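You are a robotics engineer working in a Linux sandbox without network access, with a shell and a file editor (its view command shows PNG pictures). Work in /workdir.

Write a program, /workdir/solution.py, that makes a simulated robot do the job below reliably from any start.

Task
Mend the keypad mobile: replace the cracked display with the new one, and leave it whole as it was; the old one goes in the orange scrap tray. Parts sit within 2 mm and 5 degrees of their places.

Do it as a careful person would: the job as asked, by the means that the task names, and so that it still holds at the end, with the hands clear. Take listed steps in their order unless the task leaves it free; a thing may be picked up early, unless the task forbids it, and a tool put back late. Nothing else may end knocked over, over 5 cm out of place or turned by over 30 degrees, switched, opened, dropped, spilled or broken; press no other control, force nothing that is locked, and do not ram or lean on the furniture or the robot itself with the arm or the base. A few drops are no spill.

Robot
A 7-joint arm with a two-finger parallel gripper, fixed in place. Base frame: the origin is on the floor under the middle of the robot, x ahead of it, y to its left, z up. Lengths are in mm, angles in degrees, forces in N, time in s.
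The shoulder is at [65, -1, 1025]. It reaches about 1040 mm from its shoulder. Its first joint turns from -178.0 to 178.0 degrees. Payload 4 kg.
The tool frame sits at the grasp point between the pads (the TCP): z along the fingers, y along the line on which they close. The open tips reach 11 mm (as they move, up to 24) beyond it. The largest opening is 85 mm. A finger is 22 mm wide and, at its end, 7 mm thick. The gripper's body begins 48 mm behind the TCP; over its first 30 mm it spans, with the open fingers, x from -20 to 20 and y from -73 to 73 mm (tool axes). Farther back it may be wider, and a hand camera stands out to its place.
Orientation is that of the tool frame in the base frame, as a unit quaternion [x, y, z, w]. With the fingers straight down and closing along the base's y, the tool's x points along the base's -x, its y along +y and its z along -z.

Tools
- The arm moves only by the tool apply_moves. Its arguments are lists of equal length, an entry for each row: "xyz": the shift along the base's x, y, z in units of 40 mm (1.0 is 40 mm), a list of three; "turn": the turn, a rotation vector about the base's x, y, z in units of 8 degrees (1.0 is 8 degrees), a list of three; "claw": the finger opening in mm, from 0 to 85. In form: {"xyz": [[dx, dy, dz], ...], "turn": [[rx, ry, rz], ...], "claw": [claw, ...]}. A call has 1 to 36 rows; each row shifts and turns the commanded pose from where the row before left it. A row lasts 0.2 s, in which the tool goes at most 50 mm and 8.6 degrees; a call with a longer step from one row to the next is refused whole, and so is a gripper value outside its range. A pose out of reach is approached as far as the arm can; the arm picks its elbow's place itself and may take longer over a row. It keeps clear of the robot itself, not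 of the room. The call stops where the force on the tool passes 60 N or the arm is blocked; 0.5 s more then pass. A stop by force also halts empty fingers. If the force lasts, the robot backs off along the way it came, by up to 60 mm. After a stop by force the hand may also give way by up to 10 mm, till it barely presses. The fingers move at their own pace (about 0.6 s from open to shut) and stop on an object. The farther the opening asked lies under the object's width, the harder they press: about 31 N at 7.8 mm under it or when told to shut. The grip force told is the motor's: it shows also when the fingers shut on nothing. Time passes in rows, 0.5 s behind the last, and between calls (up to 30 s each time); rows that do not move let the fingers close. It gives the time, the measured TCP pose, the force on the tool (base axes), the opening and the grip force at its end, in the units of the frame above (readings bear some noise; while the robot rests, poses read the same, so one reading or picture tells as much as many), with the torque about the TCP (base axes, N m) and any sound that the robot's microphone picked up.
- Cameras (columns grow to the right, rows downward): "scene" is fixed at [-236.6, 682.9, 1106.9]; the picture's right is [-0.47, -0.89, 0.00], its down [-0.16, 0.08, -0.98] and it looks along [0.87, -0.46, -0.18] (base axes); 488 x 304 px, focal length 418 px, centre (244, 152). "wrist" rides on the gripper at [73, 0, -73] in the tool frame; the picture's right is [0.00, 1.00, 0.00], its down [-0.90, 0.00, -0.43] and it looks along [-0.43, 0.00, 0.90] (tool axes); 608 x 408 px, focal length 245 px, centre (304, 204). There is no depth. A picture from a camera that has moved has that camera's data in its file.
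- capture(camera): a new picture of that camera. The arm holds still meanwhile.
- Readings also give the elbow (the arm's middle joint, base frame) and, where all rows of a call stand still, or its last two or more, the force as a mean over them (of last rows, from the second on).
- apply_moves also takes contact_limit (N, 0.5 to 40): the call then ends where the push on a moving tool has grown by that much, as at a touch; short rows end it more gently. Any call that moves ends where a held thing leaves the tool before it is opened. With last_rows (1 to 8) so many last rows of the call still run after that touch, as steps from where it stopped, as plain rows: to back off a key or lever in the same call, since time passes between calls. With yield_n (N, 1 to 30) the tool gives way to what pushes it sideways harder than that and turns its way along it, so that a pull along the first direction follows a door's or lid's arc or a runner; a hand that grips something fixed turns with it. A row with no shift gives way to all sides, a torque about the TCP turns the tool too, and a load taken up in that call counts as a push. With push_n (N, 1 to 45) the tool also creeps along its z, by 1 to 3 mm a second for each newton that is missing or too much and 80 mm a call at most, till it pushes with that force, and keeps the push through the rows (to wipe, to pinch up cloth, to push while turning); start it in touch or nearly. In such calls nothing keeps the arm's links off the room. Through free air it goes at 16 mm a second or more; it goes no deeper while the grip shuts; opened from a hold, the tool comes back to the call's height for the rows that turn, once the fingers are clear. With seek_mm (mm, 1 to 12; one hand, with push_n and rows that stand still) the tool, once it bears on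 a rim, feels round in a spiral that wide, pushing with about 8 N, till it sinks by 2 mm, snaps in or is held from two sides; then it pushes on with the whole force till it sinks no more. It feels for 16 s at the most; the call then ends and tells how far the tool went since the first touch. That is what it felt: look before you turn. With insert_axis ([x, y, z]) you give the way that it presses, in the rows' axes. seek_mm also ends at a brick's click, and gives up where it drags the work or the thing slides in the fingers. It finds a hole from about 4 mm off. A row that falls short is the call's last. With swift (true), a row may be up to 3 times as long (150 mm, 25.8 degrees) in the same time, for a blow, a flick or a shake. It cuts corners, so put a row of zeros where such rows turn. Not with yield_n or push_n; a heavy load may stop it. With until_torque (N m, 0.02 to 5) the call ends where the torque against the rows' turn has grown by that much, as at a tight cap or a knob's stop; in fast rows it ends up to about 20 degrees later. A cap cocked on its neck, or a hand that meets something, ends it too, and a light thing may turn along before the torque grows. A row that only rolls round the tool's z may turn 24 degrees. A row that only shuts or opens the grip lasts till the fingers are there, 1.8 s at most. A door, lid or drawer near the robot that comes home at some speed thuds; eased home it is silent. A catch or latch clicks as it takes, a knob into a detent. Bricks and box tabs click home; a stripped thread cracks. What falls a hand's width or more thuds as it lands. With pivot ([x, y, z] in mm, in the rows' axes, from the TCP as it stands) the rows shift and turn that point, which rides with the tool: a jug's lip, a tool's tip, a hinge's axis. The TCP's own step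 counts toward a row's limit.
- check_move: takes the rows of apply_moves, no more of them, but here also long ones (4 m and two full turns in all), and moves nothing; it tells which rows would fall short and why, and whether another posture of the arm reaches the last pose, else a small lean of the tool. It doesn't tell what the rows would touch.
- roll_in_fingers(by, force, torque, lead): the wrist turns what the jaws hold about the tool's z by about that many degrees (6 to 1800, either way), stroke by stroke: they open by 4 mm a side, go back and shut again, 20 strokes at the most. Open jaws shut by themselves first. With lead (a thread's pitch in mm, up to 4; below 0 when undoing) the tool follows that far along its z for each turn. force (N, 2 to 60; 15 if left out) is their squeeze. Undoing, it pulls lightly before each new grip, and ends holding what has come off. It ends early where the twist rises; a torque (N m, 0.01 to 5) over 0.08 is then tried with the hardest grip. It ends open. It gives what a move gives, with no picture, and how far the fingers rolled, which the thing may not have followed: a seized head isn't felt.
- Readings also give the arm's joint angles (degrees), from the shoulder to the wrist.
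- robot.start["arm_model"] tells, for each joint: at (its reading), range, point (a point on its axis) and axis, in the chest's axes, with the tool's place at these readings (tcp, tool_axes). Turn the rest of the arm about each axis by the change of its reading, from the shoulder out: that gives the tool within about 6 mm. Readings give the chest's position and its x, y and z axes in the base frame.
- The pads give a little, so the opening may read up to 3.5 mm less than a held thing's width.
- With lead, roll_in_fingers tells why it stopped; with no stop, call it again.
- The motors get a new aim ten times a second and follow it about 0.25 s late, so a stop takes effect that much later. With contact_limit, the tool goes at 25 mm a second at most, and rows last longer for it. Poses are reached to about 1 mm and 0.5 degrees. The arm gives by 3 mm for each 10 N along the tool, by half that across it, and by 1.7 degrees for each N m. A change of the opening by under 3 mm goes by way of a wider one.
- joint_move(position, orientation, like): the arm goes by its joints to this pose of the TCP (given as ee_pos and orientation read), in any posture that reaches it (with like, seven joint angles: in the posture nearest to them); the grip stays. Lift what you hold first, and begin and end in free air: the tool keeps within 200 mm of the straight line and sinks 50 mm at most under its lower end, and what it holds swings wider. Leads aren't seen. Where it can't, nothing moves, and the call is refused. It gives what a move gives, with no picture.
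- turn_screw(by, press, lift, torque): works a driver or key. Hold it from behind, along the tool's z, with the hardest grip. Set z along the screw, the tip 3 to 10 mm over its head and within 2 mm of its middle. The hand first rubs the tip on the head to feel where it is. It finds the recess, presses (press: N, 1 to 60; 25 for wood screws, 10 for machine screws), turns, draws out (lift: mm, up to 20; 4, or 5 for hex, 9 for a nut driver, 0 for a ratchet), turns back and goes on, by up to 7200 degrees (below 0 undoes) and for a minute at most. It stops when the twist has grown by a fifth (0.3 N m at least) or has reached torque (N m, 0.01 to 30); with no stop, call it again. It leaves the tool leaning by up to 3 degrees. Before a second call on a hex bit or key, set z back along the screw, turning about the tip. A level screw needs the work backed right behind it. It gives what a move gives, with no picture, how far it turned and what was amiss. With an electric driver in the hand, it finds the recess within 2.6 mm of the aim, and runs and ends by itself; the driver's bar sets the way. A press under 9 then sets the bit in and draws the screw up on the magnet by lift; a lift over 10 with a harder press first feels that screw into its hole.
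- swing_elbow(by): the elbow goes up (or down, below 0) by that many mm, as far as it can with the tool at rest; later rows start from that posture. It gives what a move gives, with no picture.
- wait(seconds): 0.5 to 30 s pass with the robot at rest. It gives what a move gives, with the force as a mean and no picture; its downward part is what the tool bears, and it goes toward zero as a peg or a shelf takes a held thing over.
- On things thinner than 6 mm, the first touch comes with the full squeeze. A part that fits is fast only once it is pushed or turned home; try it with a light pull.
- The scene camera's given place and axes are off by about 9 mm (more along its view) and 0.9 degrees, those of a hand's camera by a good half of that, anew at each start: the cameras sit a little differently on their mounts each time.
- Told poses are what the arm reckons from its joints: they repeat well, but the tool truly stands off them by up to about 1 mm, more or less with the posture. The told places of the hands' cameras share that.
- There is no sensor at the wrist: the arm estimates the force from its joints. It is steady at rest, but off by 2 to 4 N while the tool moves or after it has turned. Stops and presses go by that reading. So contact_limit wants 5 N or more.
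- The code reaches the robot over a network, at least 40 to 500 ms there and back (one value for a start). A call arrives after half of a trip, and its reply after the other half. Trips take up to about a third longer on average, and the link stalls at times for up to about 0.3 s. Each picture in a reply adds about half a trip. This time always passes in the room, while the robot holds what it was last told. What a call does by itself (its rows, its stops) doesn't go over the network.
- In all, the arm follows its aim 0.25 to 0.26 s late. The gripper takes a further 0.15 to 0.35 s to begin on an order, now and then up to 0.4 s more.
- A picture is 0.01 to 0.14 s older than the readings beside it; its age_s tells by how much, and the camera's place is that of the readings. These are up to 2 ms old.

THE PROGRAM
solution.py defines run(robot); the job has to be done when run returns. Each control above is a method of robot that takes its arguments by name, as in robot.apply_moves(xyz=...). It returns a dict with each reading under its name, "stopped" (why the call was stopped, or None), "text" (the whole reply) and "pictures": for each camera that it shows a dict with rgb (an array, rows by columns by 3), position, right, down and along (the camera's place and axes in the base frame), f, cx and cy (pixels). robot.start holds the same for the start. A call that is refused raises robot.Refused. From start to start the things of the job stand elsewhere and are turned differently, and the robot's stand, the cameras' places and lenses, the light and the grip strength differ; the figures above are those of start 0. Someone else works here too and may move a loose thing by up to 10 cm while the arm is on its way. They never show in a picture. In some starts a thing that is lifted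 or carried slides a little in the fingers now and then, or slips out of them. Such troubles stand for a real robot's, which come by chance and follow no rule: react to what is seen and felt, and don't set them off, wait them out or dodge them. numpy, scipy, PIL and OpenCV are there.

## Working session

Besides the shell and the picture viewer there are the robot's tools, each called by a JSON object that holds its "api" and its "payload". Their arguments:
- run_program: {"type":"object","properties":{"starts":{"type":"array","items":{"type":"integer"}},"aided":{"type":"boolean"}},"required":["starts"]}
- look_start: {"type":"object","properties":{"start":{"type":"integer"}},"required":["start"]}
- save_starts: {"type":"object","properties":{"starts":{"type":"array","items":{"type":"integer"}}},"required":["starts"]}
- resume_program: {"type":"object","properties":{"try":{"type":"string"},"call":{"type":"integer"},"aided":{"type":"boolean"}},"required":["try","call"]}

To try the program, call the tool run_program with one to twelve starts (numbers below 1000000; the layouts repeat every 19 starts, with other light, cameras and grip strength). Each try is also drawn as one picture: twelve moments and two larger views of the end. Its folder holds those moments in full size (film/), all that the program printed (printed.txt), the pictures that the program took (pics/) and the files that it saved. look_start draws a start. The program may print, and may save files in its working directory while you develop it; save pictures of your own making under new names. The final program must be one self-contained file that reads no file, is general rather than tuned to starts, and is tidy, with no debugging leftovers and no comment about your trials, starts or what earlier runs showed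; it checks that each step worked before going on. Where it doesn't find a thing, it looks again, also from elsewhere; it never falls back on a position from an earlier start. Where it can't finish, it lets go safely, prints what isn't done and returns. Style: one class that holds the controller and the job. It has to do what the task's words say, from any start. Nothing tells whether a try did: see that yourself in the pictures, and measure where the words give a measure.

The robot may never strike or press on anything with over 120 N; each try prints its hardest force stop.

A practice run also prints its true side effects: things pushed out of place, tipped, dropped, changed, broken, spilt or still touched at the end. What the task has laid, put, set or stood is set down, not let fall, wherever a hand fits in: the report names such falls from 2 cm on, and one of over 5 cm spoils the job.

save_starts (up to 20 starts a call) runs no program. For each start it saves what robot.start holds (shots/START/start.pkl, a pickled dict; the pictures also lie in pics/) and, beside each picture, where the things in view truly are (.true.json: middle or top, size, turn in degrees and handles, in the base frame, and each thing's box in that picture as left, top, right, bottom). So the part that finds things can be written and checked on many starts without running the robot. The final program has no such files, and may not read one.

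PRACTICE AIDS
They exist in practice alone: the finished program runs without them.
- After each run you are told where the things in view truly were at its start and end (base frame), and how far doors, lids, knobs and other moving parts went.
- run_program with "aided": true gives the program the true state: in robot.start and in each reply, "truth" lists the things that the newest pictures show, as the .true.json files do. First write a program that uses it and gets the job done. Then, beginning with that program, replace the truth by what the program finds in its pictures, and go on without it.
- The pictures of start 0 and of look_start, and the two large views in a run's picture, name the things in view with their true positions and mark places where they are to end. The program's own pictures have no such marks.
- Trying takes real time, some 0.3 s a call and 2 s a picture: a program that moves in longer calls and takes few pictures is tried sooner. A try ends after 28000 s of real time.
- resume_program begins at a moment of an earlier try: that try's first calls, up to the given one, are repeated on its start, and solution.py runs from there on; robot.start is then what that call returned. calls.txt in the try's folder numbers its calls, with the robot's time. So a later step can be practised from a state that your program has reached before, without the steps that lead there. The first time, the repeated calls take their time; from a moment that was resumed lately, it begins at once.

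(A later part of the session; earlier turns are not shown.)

```bash
cd /workdir && wc dev/main.py dev/log.py && cat dev/main.py
```

```text
  663  3808 31912 dev/main.py
   52   362  3306 dev/log.py
  715  4170 35218 total
"""Replace the cracked display of a keypad phone.

The front cover and the steel frame are pulled off and laid on the bench, the
cracked display goes into the scrap tray, the new one into its seat, and frame
and cover are snapped back on. Things are found by fitting their outlines to
the wrist camera's pictures; that camera is first calibrated on the phone.

Poses are 4 x 4 matrices in mm. A thing's frame lies in the middle of its top
face, with x towards the phone's earpiece and z up.
"""
from types import SimpleNamespace

import cv2
import numpy as np
from numpy.linalg import inv, norm
from scipy.spatial.transform import Rotation

# Weights of R, G and B whose sum is higher inside an outline than outside it.
RED, NOT_RED = (1, -1, 0), (-1, 1, 0)
YELLOW, ORANGE = (0.5, 0.5, -1), (1, 0, -1)
DARK, ANY_COLOUR = (-0.4, -0.4, -0.2), (0, 0, 0)

# An outline is a list of rectangles: x from, x to, half width, z, corner, colour.
COVER_OUTLINE = [(-55.9, 55.9, 23.4, 0, 9, RED),
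                 (-49.2, -4.5, 18.2, 0, 3, NOT_RED),
                 (9.0, 46.3, 15.3, 0, 3, NOT_RED)]
DISPLAY_OUTLINE = [(-22.0, 22.0, 17.0, 0, 2, ANY_COLOUR),
                   (-17.0, 20.4, 15.4, 0, 2, DARK),
                   (-21.3, -18.4, 10.0, 0, 2, ORANGE)]
OUTLINES = {
    "phone": COVER_OUTLINE + [(-77.9, 77.9, 37.9, -23.1, 4, YELLOW)],
    "cover": COVER_OUTLINE,
    "frame": [(-23.5, 23.5, 18.5, 0, 2, ANY_COLOUR), (-17.5, 20.9, 15.9, 0, 2, ANY_COLOUR)],
    "cracked display": DISPLAY_OUTLINE,
    "new display": DISPLAY_OUTLINE,
}
SIZES = {"cover": (112, 47, 5.6), "frame": (47, 37, 2.8), "cracked display": (44, 34, 3.2),
         "new display": (44, 34, 3.2), "tray": (100, 80, 22)}
# Where a part's top face sits in the phone: along the phone, and over the bench.
SEATS = {"cover": (0, 29.6), "frame": (26, 27.8), "cracked display": (26, 27.2),
         "new display": (26, 27.2)}
# Heights over the bench.
TRAY_FLOOR, PLATE, REST, BOARD, KEYS = 4.0, 6.3, 13.0, 24.0, 31.0
CARRY, HOVER = 38.0, 68.0

FINGERS_DOWN = np.diag([-1.0, 1.0, -1.0, 1.0])
SHOULDER = np.array([60.0, 0.0, 1025.0])
WRIST_TO_TCP, WRIST_REACH = 310.0, 726.0

# How far a fit may stray from its guess: x, y, z in mm and the turns in degrees.
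LYING = (20, 20, 0.02, 0.02, 0.02, 20)
LEVEL = (20, 20, 20, 0.02, 0.02, 20)
FREE = (20, 20, 10, 15, 15, 20)
GRIPPED = (10, 1, 0.15, 0.3, 0.7, 1)
SLID = (10, 1, 5, 2, 15, 2)


def pose(shift=(0, 0, 0), turn=(0, 0, 0)):
    matrix = np.eye(4)
    matrix[:3, :3] = cv2.Rodrigues(np.radians(np.array(turn, float)))[0]
    matrix[:3, 3] = shift
    return matrix


def turn_of(matrix):
    return Rotation.from_matrix(matrix[:3, :3]).as_rotvec(degrees=True)


def yaw_of(matrix):
    return np.degrees(np.arctan2(matrix[1, 0], matrix[0, 0]))


def tilt_of(matrix):
    return np.degrees(np.arccos(min(1.0, abs(matrix[2, 2]))))


def raised(matrix, by):
    return pose((0, 0, by)) @ matrix


def levelled(matrix, z):
    return pose((*matrix[:2, 3], z), (0, 0, yaw_of(matrix)))


def tip_length(opening):
    """How far the fingertips reach beyond the TCP; they swing on 57.5 mm links."""
    return np.sqrt(57.5 ** 2 - (opening / 2 - 5.5) ** 2) - 33.0


def outline_points(name, spacing=2.0):
    """Points along a thing's outline, with their outward normals and colours."""
    rows = []
    for x0, x1, half, z, corner, colour in OUTLINES[name]:
        along = np.linspace(x0 + corner, x1 - corner, max(0, int((x1 - x0 - 2 * corner) / spacing)))
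        across = np.linspace(corner - half, half - corner, int(2 * (half - corner) / spacing))
        for side, end in ((-1, x0), (1, x1)):
            rows += [(x, side * half, z, 0, side, 0, *colour) for x in along]
            rows += [(end, y, z, side, 0, 0, *colour) for y in across]
    return np.hsplit(np.array(rows, float), 3)


def robust_solve(misfit, values, spread, scale):
    """Gauss-Newton steps on pixel errors, with outliers damped and the values drawn to zero."""
    prior = np.diag(1 / np.square(spread, dtype=float))
    errors = misfit(values)
    slope = np.array([(misfit(values + step) - errors) / 1e-4
                      for step in 1e-4 * np.eye(len(values))])
    change = np.zeros(len(values))
    for _ in range(6):
        weighted = slope / (1 + ((errors + change @ slope) / scale) ** 2)
        change = -np.linalg.solve(weighted @ slope.T + prior, weighted @ errors + prior @ values)
    return values + change


class PhoneRepair:
    """The arm's controller, its sight and the repair. A step that fails raises RuntimeError."""

    def __init__(self, robot):
        self.robot = robot
        self.reply = robot.start
        self.aim = self.tool            # the commanded pose of the TCP
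        self.claw = 85.0                # the commanded opening
        self.snaps = 0                  # how many catches were heard to take
        self.camera_error = np.zeros(7)  # shift, turn and zoom of the wrist camera
        self.bench = None               # frame on the bench under the phone's middle
        self.places = {}                # where each thing was last seen or left
        self.held = None                # the name of the part in the fingers
        self.in_hand = None             # and its pose in the tool frame

    # ------------------------------------------------------------------ the job

    def run(self):
        steps = [("find the phone", self.find_phone),
                 ("calibrate the camera", self.calibrate),
                 ("find the new display and the tray", self.find_supplies),
                 ("take the cover off", lambda: self.take_off("cover")),
                 ("take the frame off", lambda: self.take_off("frame")),
                 ("scrap the cracked display", lambda: self.transfer("cracked display", self.scrap)),
                 ("fit the new display", lambda: self.transfer("new display", self.lay_in_seat)),
                 ("snap the frame on", lambda: self.transfer("frame", self.snap_on)),
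                 ("snap the cover on", lambda: self.transfer("cover", self.snap_on))]
        for index, (_, step) in enumerate(steps):
            try:
                step()
            except (RuntimeError, self.robot.Refused) as trouble:
                left = ", ".join(title for title, _ in steps[index:])
                print(f"Stopped: {trouble}. Not done: {left}.")
                break
        else:
            print("The display is replaced and the phone is closed.")
        self.withdraw()

    def transfer(self, name, put):
        """Pick a part up wherever it lies and put it away, until that has worked."""
        for _ in range(10):
            if self.pick(name) and put(name):
                return
        raise RuntimeError(f"the {name} could not be brought to its place")

    def take_off(self, name):
        spot = raised(self.free_spot(name), SIZES[name][2])
        self.transfer(name, lambda _: self.set_down(spot))

    def withdraw(self):
        """Set down what is still held and lift the hand clear."""
        if self.bench is None:
            return
        if self.held:
            self.touch(80)
            self.release()
        self.rise(130)

    # --------------------------------------------------------------- setting up

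    def find_phone(self):
        """Look round from high up, beginning where the arm stands."""
        x, y = self.aim[:2, 3] - SHOULDER[:2]
        first = np.degrees(np.arctan2(y, x))
        self.move(raised(self.aim, 1130 - self.aim[2, 3]), claw=85)
        for swing in (0, 35, -35, 70, -70, 18, -18, 105, -105):
            bearing = np.clip(first + swing, -150, 150)
            lookout = pose(SHOULDER, (0, 0, bearing)) @ pose((470, 0, 105), (0, 0, -35)) @ FINGERS_DOWN
            self.change_posture(lookout, [bearing, 20, 0, 70, 0, 90, 145])
            phone = self.spot_phone(self.look())
            if phone is not None:
                self.move(phone @ pose((30, -50, 170)) @ FINGERS_DOWN)
                phone = self.spot_phone(self.look())
            if phone is not None:
                self.bench = raised(phone, -SEATS["cover"][1])
                return
            self.move(raised(self.aim, 1130 - self.aim[2, 3]))
        raise RuntimeError("the phone is nowhere to be seen")

    def spot_phone(self, view):
        """The red patch that fits the cover and its yellow holder; its size tells its distance."""
        red, green, blue = view.image.transpose(2, 0, 1)
        mask = (red > 1.4 * green + 8) & (red > 1.25 * blue) & (red - green > 1.5 * (green - blue))
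        mask = cv2.morphologyEx(mask.astype(np.uint8), cv2.MORPH_CLOSE, np.ones((5, 5), np.uint8))
        camera = self.camera(view)
        fits = []
        for contour in cv2.findContours(mask, cv2.RETR_EXTERNAL, cv2.CHAIN_APPROX_NONE)[0]:
            rays = np.c_[(contour[:, 0] - view.centre) / view.f, np.ones(len(contour))] @ camera[:3, :3].T
            if len(contour) < 60 or rays[:, 2].max() > -0.2:
                continue
            middle, sides, yaw = cv2.minAreaRect((-rays[:, :2] / rays[:, 2:]).astype(np.float32))
            yaw += 90 * (sides[1] > sides[0])
            for length in (106, 109, 112):
                centre = camera[:3, 3] + np.array([*middle, -1]) * length / max(sides)
                fits += [self.fit(view, "phone", pose(centre, (0, 0, yaw + flip)), LEVEL, 5)
                         for flip in (0, 180)]
        best = max(fits, key=lambda fit: fit.score, default=None)
        return levelled(best.pose, best.pose[2, 3]) if best and best.score > 0.6 else None

    def calibrate(self):
        """Measure the bench's height by touch, and the camera's error and the phone's place by sight."""
        views = []
        for shift, yaw in (((0, -25, 125), 0), ((0, 0, 80), 65), ((0, 0, 80), 30),
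                           ((-20, -5, 75), -35), ((35, 0, 70), 5), ((0, 0, 65), -4)):
            self.move(self.bench @ pose(shift, (0, 0, yaw)) @ FINGERS_DOWN)
            views.append(self.look())
        self.adjust(views, 0.01)
        self.travel(self.free_spot("frame") @ FINGERS_DOWN, claw=40)
        self.move(raised(self.aim, -20))
        if not self.touch(50):
            raise RuntimeError("the bench was not felt where it was seen")
        felt = self.tool[2, 3] - tip_length(self.reply["width"]) - self.bench[2, 3]
        self.bench = raised(self.bench, felt)
        self.camera_error[:3] += felt * views[0].told[2, :3]
        self.rise(HOVER)
        if self.adjust(views, 10) < 0.6:
            raise RuntimeError("the pictures of the phone do not agree")
        self.places = {name: self.seat(name) for name in ("cover", "frame", "cracked display")}

    def adjust(self, views, trust_in_height):
        """Fit the camera's error and the phone's pose to all views; gives the share of edges that fit."""
        points, normals, colours = outline_points("phone")
        guess = self.seat("cover")
        values = np.r_[self.camera_error, np.zeros(6)]
        spread = [6, 6, 10, 1, 1, 1, 0.004, 20, 20, 0.1 / trust_in_height, 0.05, 0.05, 5]

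        def misfit(values):
            self.camera_error = values[:7]
            phone = guess @ pose(values[7:10], values[10:])
            return np.concatenate([self.edge_errors(view, phone, points, seen)
                                   for view, seen in zip(views, edges)])

        for reach in (12, 8, 5, 3, 2, 2):
            phone = guess @ pose(values[7:10], values[10:])
            edges = [self.find_edges(view, phone, points, normals, colours, reach) for view in views]
            values = robust_solve(misfit, values, spread, reach / 4)
            errors = misfit(values)
        phone = guess @ pose(values[7:10], values[10:])
        self.bench = levelled(phone, phone[2, 3] - SEATS["cover"][1])
        return np.sum(abs(errors) < 0.8) / (len(views) * len(points))

    def find_supplies(self):
        """Make sure of the new display and the tray before the phone is opened."""
        for name in ("new display", "tray"):
            self.places[name] = self.places.get("new display", self.bench) @ pose((130, 0, 0))
            self.search(name)

    def seat(self, name):
        along, height = SEATS[name]
        return self.bench @ pose((along, 0, height))

    # ----------------------------------------------------------- handling parts

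    def pick(self, name):
        """Grip a part by its long sides and lift it; tells whether it came along."""
        _, width, thickness = SIZES[name]
        place = self.locate(name)
        clipped = name in ("cover", "frame") and self.is_seated(name, place)
        bottom = place[2, 3] - thickness - self.bench[2, 3]
        # The rounded tips hold a thin part only if they reach down to its underside.
        if name == "cover":
            depth = thickness - (1.0 if clipped else -0.5)
        elif abs(bottom - REST) < 1:
            depth = thickness + 0.8
        else:
            depth = thickness + (2.3 if clipped else 1.5)
        grasp = place @ pose((0, 0, tip_length(width) - depth)) @ FINGERS_DOWN
        self.travel(grasp, claw=width + 7)
        self.descend(raised(grasp, 2.5), tolerance=0.6)
        self.move(raised(self.aim, grasp[2, 3] - self.tool[2, 3]))
        if self.tool[2, 3] > grasp[2, 3] + 3:
            return False
        self.grip(width - 4.5)
        if abs(self.reply["width"] - width) > 1.5:
            self.grip(width + 7)
            return False
        if clipped:
            self.grip(width - 12)
        self.held, self.in_hand = name, inv(self.tool) @ place
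        self.in_hand = pose((self.in_hand[0, 3], 0, self.in_hand[2, 3])) @ FINGERS_DOWN
        self.move(raised(self.aim, 7), step=1.5)
        self.rise(CARRY + tip_length(width))
        return self.check_hold()

    def check_hold(self):
        """Whether the part is still in the fingers; measures anew how it sits there."""
        if not self.holding():
            return False
        view = self.look()
        expected = view.tool @ self.in_hand
        best = self.fit(view, self.held, expected, GRIPPED, 3)
        others = [self.fit(view, self.held, expected @ pose((slide, 0, 0), (0, pitch, 0)), SLID, 4)
                  for slide in range(-12, 13, 3) for pitch in (-16, -8, 0, 8, 16)]
        other = max(others, key=lambda fit: fit.score)
        if other.score > best.score + 0.12:
            best = other
        self.in_hand = inv(view.tool) @ best.pose
        return True

    def holding(self):
        """Whether the fingers still feel the part; if not, it is looked for under the hand."""
        if self.held and self.reply["width"] < self.claw + 1.5:
            self.places[self.held] = self.tool @ self.in_hand
            self.held = None
        return self.held is not None

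    def release(self):
        self.places[self.held] = self.tool @ self.in_hand
        self.held = None
        self.grip(self.reply["width"] + 6)
< truncated lines 329-382 >
...--------------------------------------------- finding things

    def locate(self, name):
        """Hover over a thing and measure its pose; search if it is not where it was left."""
        for _ in range(4):
            place = self.places[name]
            self.travel(levelled(place, 0) @ FINGERS_DOWN, claw=60)
            found = self.detect(self.look(), name, place, 25)
            if found is None:
                self.search(name)
                continue
            self.places[name] = found
            if norm(found[:2, 3] - place[:2, 3]) < 10:
                return found
        raise RuntimeError(f"the {name} cannot be made out")

    def search(self, name):
        """Look for a thing from several places round where it was last known."""
        centre = pose((*self.places[name][:2, 3], self.bench[2, 3]), (0, 0, yaw_of(self.bench)))
        for along in (0, -90, 90, -180, 180, -300):
            spot = centre @ pose((along, 0, 0))
            self.travel(spot @ pose((0, -20, 0)) @ FINGERS_DOWN, 125, claw=85)
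            found = self.detect(self.look(), name, spot, 130)
            if found is not None:
                self.places[name] = found
                return
        raise RuntimeError(f"the {name} is nowhere to be seen")

    def detect(self, view, name, near, radius):
        """The pose of a thing that lies within a radius of a place, or None."""
        if name == "tray":
            return self.detect_tray(view, near, radius)
        fits = []
        for level in (0, TRAY_FLOOR, REST, BOARD, KEYS):
            top = SEATS[name][1] if level == BOARD else level + SIZES[name][2]
            plane = pose((*near[:2, 3], self.bench[2, 3] + top))
            for guess in self.match(view, name, plane, radius):
                fit = self.fit(view, name, guess, LYING, 3)
                if fit.score > 0.5 and self.looks_like(view, name, fit.pose):
                    fits.append(fit)
        return max(fits, key=lambda fit: fit.score).pose if fits else None

    def detect_tray(self, view, near, radius):
        """The orange patch of the tray's size."""
        rim = pose((*near[:2, 3], self.bench[2, 3] + SIZES["tray"][2]))
        half = radius + 80
        red, green, blue = self.top_view(view, rim, half, half).transpose(2, 0, 1)
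        mask = (red > 1.3 * green) & (red > 1.7 * blue + 8) & (green - blue > 0.15 * (red - blue))
        for contour in cv2.findContours(mask.astype(np.uint8), cv2.RETR_EXTERNAL, cv2.CHAIN_APPROX_NONE)[0]:
            (x, y), sides, yaw = cv2.minAreaRect(contour)
            excess = np.array(sorted(sides, reverse=True)) - SIZES["tray"][:2]
            if -8 < excess.min() and excess.max() < 18:
                tray = rim @ pose((x - half, y - half, 0), (0, 0, yaw + 90 * (sides[1] > sides[0])))
                # The walls that face the camera add to the patch.
                facing = np.sign((inv(tray) @ self.camera(view))[:2, 3])
                return tray @ pose((*(-facing * np.maximum(excess, 0) / 2), 0))
        return None

    def match(self, view, name, plane, radius):
        """The poses in a plane at which the picture's edges best follow a thing's outline."""
        points, normals, _ = outline_points(name, 5.0)
        margin = int(norm(points, axis=1).max()) + 2
        image = self.top_view(view, plane, radius + margin, radius + margin)
        dy, dx = np.gradient(image, axis=(0, 1))
        total = (dx ** 2 + dy ** 2).sum(2) + 40
        layers = [cv2.GaussianBlur(cv2.dilate(
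            (((dx * np.cos(a) + dy * np.sin(a)) ** 2).sum(2) / total).astype(np.float32) ** 3,
            np.ones((2, 2))), (3, 3), 0) for a in np.arange(18) * np.pi / 18]
        size = 2 * radius + 1
        guesses = []
        for yaw in range(0, 360, 4):
            turn = pose(turn=(0, 0, yaw))[:2, :3]
            cells = np.rint(points @ turn.T).astype(int) + margin
            bearings = np.degrees(np.arctan2(normals[:, 1], normals[:, 0])) + yaw
            votes = sum(layers[round(bearing / 10) % 18][y:y + size, x:x + size]
                        for (x, y), bearing in zip(cells, bearings))
            for _ in range(3):
                _, best, _, (x, y) = cv2.minMaxLoc(votes)
                guesses.append((best, x - radius, y - radius, yaw))
                cv2.circle(votes, (x, y), 15, 0, -1)
        kept = []
        for _, x, y, yaw in sorted(guesses, reverse=True):
            if len(kept) < 12 and all(np.hypot(x - a, y - b) > 4 or 12 < abs(yaw - c) < 348 for a, b, c in kept):
                kept.append((x, y, yaw))
        return [plane @ pose((x, y, 0), (0, 0, yaw)) for x, y, yaw in kept]

    def looks_like(self, view, name, place):
        """Tell the frame and the two displays apart, by the orange flex and by the cracks."""
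        if name == "cover":
            return True
        red, _, blue = np.median(self.top_view(view, place @ pose((-19.9, 0, 0)), 0, 7), axis=(0, 1))
        has_flex = red > 1.5 * blue
        if name == "frame":
            bars = [(x, y, 0) for x in (-20.5, 22.2) for y in range(-15, 16, 3)]
            bars += [(x, y, 0) for x in range(-18, 21, 3) for y in (-17.2, 17.2)]
            colours = self.sample(view, self.project(view, place, np.array([bars])))[0]
            return not has_flex and np.mean(colours.min(1) > 0.6 * colours.max(1)) > 0.8
        glass = self.top_view(view, place @ pose((1.7, 0, 0)), 15, 12).mean(2)
        lines = cv2.morphologyEx(glass, cv2.MORPH_TOPHAT, np.ones((5, 5)))
        cracked = np.percentile(lines, 85) > 0.08 * red
        return has_flex and cracked == (name == "cracked display")

    def free_spot(self, name):
        """A bare piece of bench near the phone's keypad end, with room for a part and the fingers."""
        area = self.bench @ pose((-180, -20, 0))
        self.travel(area @ pose((50, -25, 0)) @ FINGERS_DOWN, 160, claw=85)
        image = cv2.GaussianBlur(self.top_view(self.look(), area, 190, 120), (0, 0), 1.0)
        steps = norm(np.concatenate(np.gradient(image, axis=(0, 1)), axis=2), axis=2)
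        taken = (steps > 0.05 * norm(image, axis=2) + 1) | (image[..., 2] < 0.98 * image[..., 0])
        length, width, _ = SIZES[name]
        crowded = cv2.blur(taken.astype(np.float32), (length + 30, width + 36))
        x, y = np.meshgrid(np.arange(-190, 191), np.arange(-120, 121))
        spots = np.dstack([x, y]) @ area[:2, :2].T + area[:2, 3]
        stretch = np.maximum(norm(spots - SHOULDER[:2], axis=2) - 695, 0)
        cost = 20000 * crowded + 20 * stretch + 2 * abs(y) - x
        return pose((*spots.reshape(-1, 2)[cost.argmin()], area[2, 3]), (0, 0, yaw_of(area)))

    # --------------------------------------------------------------------- sight

    def look(self):
        picture = self.robot.capture(camera="wrist")["pictures"]["wrist"]
        told = pose(picture["position"])
        axes = np.array([picture["right"], picture["down"], picture["along"]]).T
        told[:3, :3] = Rotation.from_matrix(axes).as_matrix()
        image = cv2.GaussianBlur(np.asarray(picture["rgb"], np.float32), (0, 0), 0.6)
        return SimpleNamespace(image=image, told=told, tool=self.tool, f=picture["f"],
                               centre=np.array([picture["cx"], picture["cy"]]) - 0.5)

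    def camera(self, view):
        return view.told @ pose(self.camera_error[:3], self.camera_error[3:6])

    def project(self, view, frame, points):
        """The pixels at which points, given in a frame, appear."""
        relative = inv(self.camera(view)) @ frame
        seen = points @ relative[:3, :3].T + relative[:3, 3]
        focal = view.f * (1 + self.camera_error[6])
        return seen[..., :2] / np.maximum(seen[..., 2:], 1) * focal + view.centre

    @staticmethod
    def sample(view, pixels):
        return cv2.remap(view.image, pixels.astype(np.float32), None, cv2.INTER_CUBIC,
                         borderMode=cv2.BORDER_REPLICATE)

    def top_view(self, view, plane, half_x, half_y):
        """The picture laid onto a plane, at one pixel per mm."""
        x, y = np.meshgrid(np.arange(-half_x, half_x + 1), np.arange(-half_y, half_y + 1))
        return self.sample(view, self.project(view, plane, np.dstack([x, y, 0 * x])))

    def find_edges(self, view, place, points, normals, colours, reach):
        """The sharpest colour step within reach (in pixels) across each outline point."""
        pixels = self.project(view, place, points)
        along = self.project(view, place, points + np.cross((0, 0, 1), normals)) - pixels
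        along /= norm(along, axis=1, keepdims=True) + 1e-9
        outward = along[:, ::-1] * (-1, 1)
        offsets = np.arange(-reach - 0.5, reach + 0.51, 0.25)
        line = pixels[:, None] + offsets[:, None] * outward[:, None]
        profile = sum(self.sample(view, line + side * along[:, None]) for side in (-1, 0, 1)) / 3
        drop = profile[:, :-4] - profile[:, 4:]
        step = np.where(colours.any(1)[:, None], (drop * colours[:, None]).sum(2), norm(drop, axis=2))
        before, here, after = step[:, :-2], step[:, 1:-1], step[:, 2:]
        offsets = offsets[3:-3]
        peaks = here * ((here >= before) & (here > after) & (here > 5))
        best = np.arange(len(points)), (peaks / (1 + (2 * offsets / reach) ** 2)).argmax(1)
        bend = np.minimum(before - 2 * here + after, -1e-6)
        offset = offsets[best[1]] + 0.25 * np.clip(((before - after) / (2 * bend))[best], -1, 1)
        return SimpleNamespace(pixels=pixels + offset[:, None] * outward, outward=outward,
                               found=peaks[best] > 0)

    def edge_errors(self, view, place, points, edges):
        return ((self.project(view, place, points) - edges.pixels) * edges.outward).sum(1)[edges.found]

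    def fit(self, view, name, guess, spread, reach):
        """Draw a thing's outline onto the picture's edges; the score is the share that fits."""
        points, normals, colours = outline_points(name)

        def misfit(values):
            return self.edge_errors(view, guess @ pose(values[:3], values[3:]), points, edges)

        values = np.zeros(6)
        for span in (reach, (reach + 2) / 2, 2, 1.5):
            place = guess @ pose(values[:3], values[3:])
            edges = self.find_edges(view, place, points, normals, colours, span)
            values = robust_solve(misfit, values, spread, span / 3)
        score = np.exp(-(misfit(values) / 0.8) ** 2).sum() / len(points)
        return SimpleNamespace(pose=guess @ pose(values[:3], values[3:]), score=score)

    # -------------------------------------------------------------------- motion

    @property
    def tool(self):
        """The measured pose of the TCP."""
        matrix = pose(self.reply["ee_pos"])
        matrix[:3, :3] = Rotation.from_quat(self.reply["orientation"]).as_matrix()
        return matrix

    def send(self, shifts, turn=(0, 0, 0), **options):
        """Run rows of shifts (mm), each with the same turn; tells whether all of them ran."""
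        self.reply = self.robot.apply_moves(
            xyz=(np.array(shifts) / 40).tolist(), turn=[(np.array(turn) / 8).tolist()] * len(shifts),
            claw=[float(self.claw)] * len(shifts), **options)
        self.snaps += self.reply["text"].count("snap")
        if self.reply["stopped"] or "out of reach" in self.reply["text"]:
            self.aim = self.tool
            return False
        return True

    def move(self, target, claw=None, step=40.0, **options):
        """Go straight to a pose; tells whether nothing stopped the arm."""
        self.claw = self.claw if claw is None else claw
        shift, turn = target[:3, 3] - self.aim[:3, 3], turn_of(target @ inv(self.aim))
        rows = int(max(norm(shift) / step, norm(turn) / 8)) + 1
        for done in range(0, rows, 36):
            if not self.send([shift / rows] * min(36, rows - done), turn / rows, **options):
                return False
        self.aim = target
        return True

    def change_posture(self, target, like):
        try:
            self.reply = self.robot.joint_move(
                position=target[:3, 3].tolist(), like=[float(angle) for angle in like],
                orientation=Rotation.from_matrix(target[:3, :3]).as_quat().tolist())
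            self.aim = target
        except self.robot.Refused:
            self.move(target)

    def grip(self, opening):
        self.claw = min(85.0, opening)
        self.send(np.zeros((2, 3)))

    @staticmethod
    def within_reach(target):
        """The pose, leaning towards the robot as much as the stretched arm needs."""
        outward = (target[:3, 3] - SHOULDER) * (1, 1, 0)
        axis = np.cross(outward, (0, 0, 1)) / norm(outward)
        leaning = target.copy()
        for lean in range(40):
            leaning[:3, :3] = pose(turn=lean * axis)[:3, :3] @ target[:3, :3]
            if norm(leaning[:3, 3] - WRIST_TO_TCP * leaning[:3, 2] - SHOULDER) < WRIST_REACH:
                break
        return leaning

    def rise(self, height):
        lift = self.bench[2, 3] + height - self.aim[2, 3]
        if lift > 1:
            self.move(self.within_reach(raised(self.aim, lift)), step=10 if self.held else 30)

    def travel(self, target, height=HOVER, claw=None, step=40.0):
        """Go to a height over a pose, never crossing lower than the hover height or that one."""
        target = self.within_reach(raised(target, self.bench[2, 3] + height - target[2, 3]))
        self.rise(min(height, HOVER))
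        return self.move(target, claw, step)

    def descend(self, target, tolerance):
        """Go down to a pose in stages, taking out the error that the joints' friction leaves."""
        target = self.within_reach(target)
        if not self.move(raised(target, 4), step=5, contact_limit=10):
            return
        for above in (2, 0, 0, 0, 0, 0, 0):
            error = raised(target, above)[:3, 3] - self.tool[:3, 3]
            twist = turn_of(target @ inv(self.tool))[2]
            if norm(error[:2]) < tolerance and abs(error[2]) < max(tolerance, 0.5) and not above:
                return
            corrected = pose(turn=(0, 0, 0.7 * twist)) @ self.aim
            corrected[:3, 3] = self.aim[:3, 3] + np.clip(error * (0.8, 0.8, 1), -3, 3)
            self.move(corrected)

    def touch(self, distance):
        """Sink until the hand bears on something; tells whether it does."""
        floor = self.aim[2, 3] - distance
        while self.aim[2, 3] > floor + 0.5:
            self.move(raised(self.aim, floor - self.aim[2, 3]), step=2, contact_limit=6)
            height = self.tool[2, 3]
            self.move(raised(self.aim, -1.5))
            if height - self.tool[2, 3] < 0.5:
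                return True
        return False

    def wiggle(self, radius):
        """Circle once round the commanded place."""
        ring = [(radius * np.cos(a), radius * np.sin(a), 0) for a in np.arange(9) * np.pi / 4]
        self.send(np.diff([(0, 0, 0), *ring, (0, 0, 0)], axis=0))


def run(robot):
    PhoneRepair(robot).run()
```

```bash
cd /workdir && cat dev/log.py dev/ed.py dev/off.py dev/mont.py; ls runs runs/011_start2 | head -120
```

```text
# ---- development logging
import pickle, sys, inspect
np.set_printoptions(precision=1, suppress=True, linewidth=220, floatmode='fixed')
LOG = open('log.txt', 'w', buffering=1)
TN = {'red front cover': 'cover', 'steel screen frame': 'frame', 'cracked display': 'cracked', 'new display': 'new', 'orange scrap tray': 'tray', 'display rest': 'rest', 'black keypad': 'keypad', 'keypad phone': 'phone', 'keypad phone leaflet': 'leaflet'}
def six(T): return np.r_[T[:3, 3], turn_of(T)]
class Logged(PhoneRepair):
    calls = 0; known = {}
    def log(self, *a): print(self.calls, self.reply['clock'], *a, file=LOG)
    def rel(self, T): return None if T is None else six(T if self.bench is None else inv(self.bench) @ T)
    def send(self, shifts, *a, **k):
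        ok = super().send(shifts, *a, **k); self.calls += 1; o = self.reply
        who = '/'.join(f.function for f in inspect.stack(0)[1:5][::-1] if f.function not in ('move', '<lambda>', 'w', 'run', 'transfer'))
        extra = [l[:90] for l in o['text'].split('\n') if l.startswith(('heard', 'out of', 'stopped'))]
        F = np.array(o['wrist_force']) if self.bench is None else self.bench[:3, :3].T @ o['wrist_force']
        self.log('   .', who, self.rel(self.tool @ FINGERS_DOWN), 'F', F, 'w', o['width'], o['finger_force'], *extra)
        return ok
    def change_posture(self, *a):
        super().change_posture(*a); self.calls += 1; self.log('posture', self.reply['joint angles'])
    def look(self):
        real = self.robot; me = self
        class Tap:
            def capture(s, camera):
                o = real.capture(camera=camera); me.calls += 1
                p = dict(o['pictures']['wrist'], ee_pos=me.reply['ee_pos'], orientation=me.reply['orientation'], width=me.reply['width'], truth=o.get('truth'))
                p['state'] = {k: v for k, v in vars(me).items() if k not in ('robot', 'reply')}
                pickle.dump(p, open(f'p_{me.calls:03d}_{inspect.stack(0)[3].function}.pkl', 'wb'))
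                for t in o.get('truth') or []:
                    if t['name'] in TN:
                        key = (t['centre'], t['yaw'], t['tilt'])
                        if me.bench is not None and me.places and me.known.get(t['name']) != key:
                            me.known[t['name']] = key
                            me.log('      TRUE', TN[t['name']], me.rel(pose(t['centre']))[:3], 'yaw', t['yaw'] + 45, 'tilt', t['tilt'], t['foot_top_z'])
                return o
        self.robot = Tap()
        try: return super().look()
        finally: self.robot = real
def wrap(name):
    f = getattr(PhoneRepair, name, None)
    if f is None: return
    def w(self, *a, **k):
        r = f(self, *a, **k)
        show = self.rel(r) if isinstance(r, np.ndarray) and r.shape == (4, 4) else r
        more = ['in hand', six(inv(FINGERS_DOWN) @ self.in_hand)] if name == 'check_hold' else ['err', np.round(self.camera_error * [1,1,1,1,1,1,100], 2), six(self.bench)] if name == 'adjust' else []
        self.log(name.upper(), *[x for x in a if isinstance(x, str)], '->', show, *more)
        return r
    setattr(Logged, name, w)
for n in 'adjust free_spot detect pick check_hold set_down lay_in_seat snap_on scrap press_home drag_clear fetch_nearer regrip nudge'.split(): wrap(n)
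def run(robot):
    Logged(robot).run()
import re
P='/workdir/dev/main.py'
def rep(a,b):
    s=open(P).read(); assert s.count(a)==1,(s.count(a),a); open(P,'w').write(s.replace(a,b))
def method(name,body):
    s=open(P).read()
    m=re.search(r'(?:    @\w+\n)?    def %s\(.*?(?=\n    def |\n    @|\n    # ---|\n\ndef )'%name,s,re.S); assert m,name
    open(P,'w').write(s[:m.start()]+(body.strip('\n')+'\n' if body.strip() else '')+s[m.end()+(0 if body.strip() else 1):])
import sys,pickle,glob,time
sys.path.insert(0,'/workdir/dev')
from main import *
from vis import centre
np.set_printoptions(precision=2, suppress=True, linewidth=200)
def six(T): return np.r_[T[:3,3],turn_of(T)]
class Fake:
    start={'ee_pos':[0,0,0],'orientation':[0,1,0,0]}
    def capture(s,camera): return {'pictures':{'wrist':s.pic}}
def mk(): return PhoneRepair(Fake())
def view(j,f):
    p=pickle.load(open(f,'rb')) if isinstance(f,str) else f
    j.robot.pic=p; j.reply=p
    if 'state' in p:
        for k,v in p['state'].items(): setattr(j,k,v)
    return j.look()
import sys,pickle,cv2,numpy as np
# mont.py out cols scale [crop x0,y0,x1,y1 or -] files
out,cols,sc,crop=sys.argv[1],int(sys.argv[2]),float(sys.argv[3]),sys.argv[4]
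I=[]
for f in sys.argv[5:]:
    im=pickle.load(open(f,'rb'))['rgb'][:,:,::-1] if f.endswith('pkl') else cv2.imread(f)
    if crop!='-':
        x0,y0,x1,y1=map(int,crop.split(',')); im=im[y0:y1,x0:x1]
    im=cv2.resize(np.ascontiguousarray(im),None,fx=sc,fy=sc,interpolation=cv2.INTER_CUBIC if sc>1 else cv2.INTER_AREA)
    cv2.putText(im,'/'.join(f.split('/')[-2:])[-40:],(3,12),0,0.4,(0,255,255),1)
    I.append(im)
h=max(i.shape[0] for i in I);w=max(i.shape[1] for i in I)
I=[np.pad(i,((0,h-i.shape[0]),(0,w-i.shape[1]),(0,0))) for i in I]
while len(I)%cols: I.append(I[0]*0)
cv2.imwrite(out,np.vstack([np.hstack(I[i:i+cols]) for i in range(0,len(I),cols)]))
runs:
002_start1
003_start18
004_start1
005_start1
006_start3
007_start3
008_start17
008_start2
008_start4
008_start9
009_start9
010_start17
011_start1
011_start18
011_start2
011_start9

runs/011_start2:
calls.txt
film
film.png
log.txt
p_003_find_phone.pkl
p_006_find_phone.pkl
p_008_find_phone.pkl
p_010_calibrate.pkl
p_012_calibrate.pkl
p_014_calibrate.pkl
p_016_calibrate.pkl
p_018_calibrate.pkl
p_020_calibrate.pkl
p_023_free_spot.pkl
p_030_search.pkl
p_032_search.pkl
p_034_free_spot.pkl
p_036_locate.pkl
p_048_check_hold.pkl
p_050_check_hold.pkl
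p_059_free_spot.pkl
p_061_locate.pkl
p_063_locate.pkl
p_065_locate.pkl
p_077_check_hold.pkl
p_079_check_hold.pkl
p_088_locate.pkl
p_099_check_hold.pkl
p_101_check_hold.pkl
p_110_locate.pkl
p_119_check_hold.pkl
p_121_check_hold.pkl
p_133_locate.pkl
p_135_locate.pkl
p_148_check_hold.pkl
p_150_check_hold.pkl
p_163_locate.pkl
p_165_locate.pkl
p_167_locate.pkl
p_169_locate.pkl
p_177_locate.pkl
p_189_check_hold.pkl
p_191_check_hold.pkl
p_203_locate.pkl
p_205_locate.pkl
p_207_locate.pkl
p_209_locate.pkl
p_215_locate.pkl
p_221_locate.pkl
p_227_locate.pkl
p_233_locate.pkl
p_239_locate.pkl
p_245_locate.pkl
pics
printed.txt
solution.py
```

```bash
cd /workdir && sed -n 325,386p dev/main.py
```

```text
        self.move(raised(self.aim, 10), step=3)

    def carry(self, place):
        """Bring the held part over a place, low over the bench; tells whether it arrived."""
        target = place @ inv(self.in_hand)
        self.travel(target, CARRY + tip_length(self.reply["width"]), step=20)
        return self.check_hold()

    def set_down(self, place):
        if not self.carry(place):
            return False
        self.descend(raised(place, 3) @ inv(self.in_hand), tolerance=3)
        self.touch(10)
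        if not self.holding():
            return False
        self.release()
        return True

    def scrap(self, name):
        tray = self.places["tray"]
        return self.set_down(pose((*tray[:2, 3], self.bench[2, 3] + TRAY_FLOOR + SIZES[name][2]),
                                  (0, 0, yaw_of(self.bench))))

    def lay_in_seat(self, name):
        """Lay the display between the ribs on the board."""
        seat = self.seat(name)
        if not self.carry(seat):
            return False
        self.descend(raised(seat, 2.2) @ inv(self.in_hand), tolerance=0.25)
        if not self.holding():
            return False
        self.release()
        return self.is_seated(name, self.locate(name))

    def snap_on(self, name):
        """Press the frame or the cover home until its catch is heard."""
        seat = self.seat(name)
        if not self.carry(seat):
            return False
        snaps = self.snaps
        self.descend(raised(seat, 3) @ inv(self.in_hand), tolerance=0.25)
        self.move(raised(self.aim, -6), step=1)
        for radius in (0.8, 1.4, 2.0):
            if self.snaps == snaps:
                self.wiggle(radius)
        if self.holding():
            self.release()
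        return self.is_seated(name, self.locate(name)) and self.snaps > snaps

    def is_seated(self, name, place):
        offset = inv(self.seat(name)) @ place
        return abs(offset[:2, 3]).max() < 0.9 and abs(offset[2, 3]) < 1.5 and norm(turn_of(offset)) < 3

    # ------------------------------------------------------------ finding things

    def locate(self, name):
        """Hover over a thing and measure its pose; search if it is not where it was left."""
        for _ in range(4):
            place = self.places[name]
            self.travel(levelled(place, 0) @ FINGERS_DOWN, claw=60)
            found = self.detect(self.look(), name, place, 25)
            if found is None:
```

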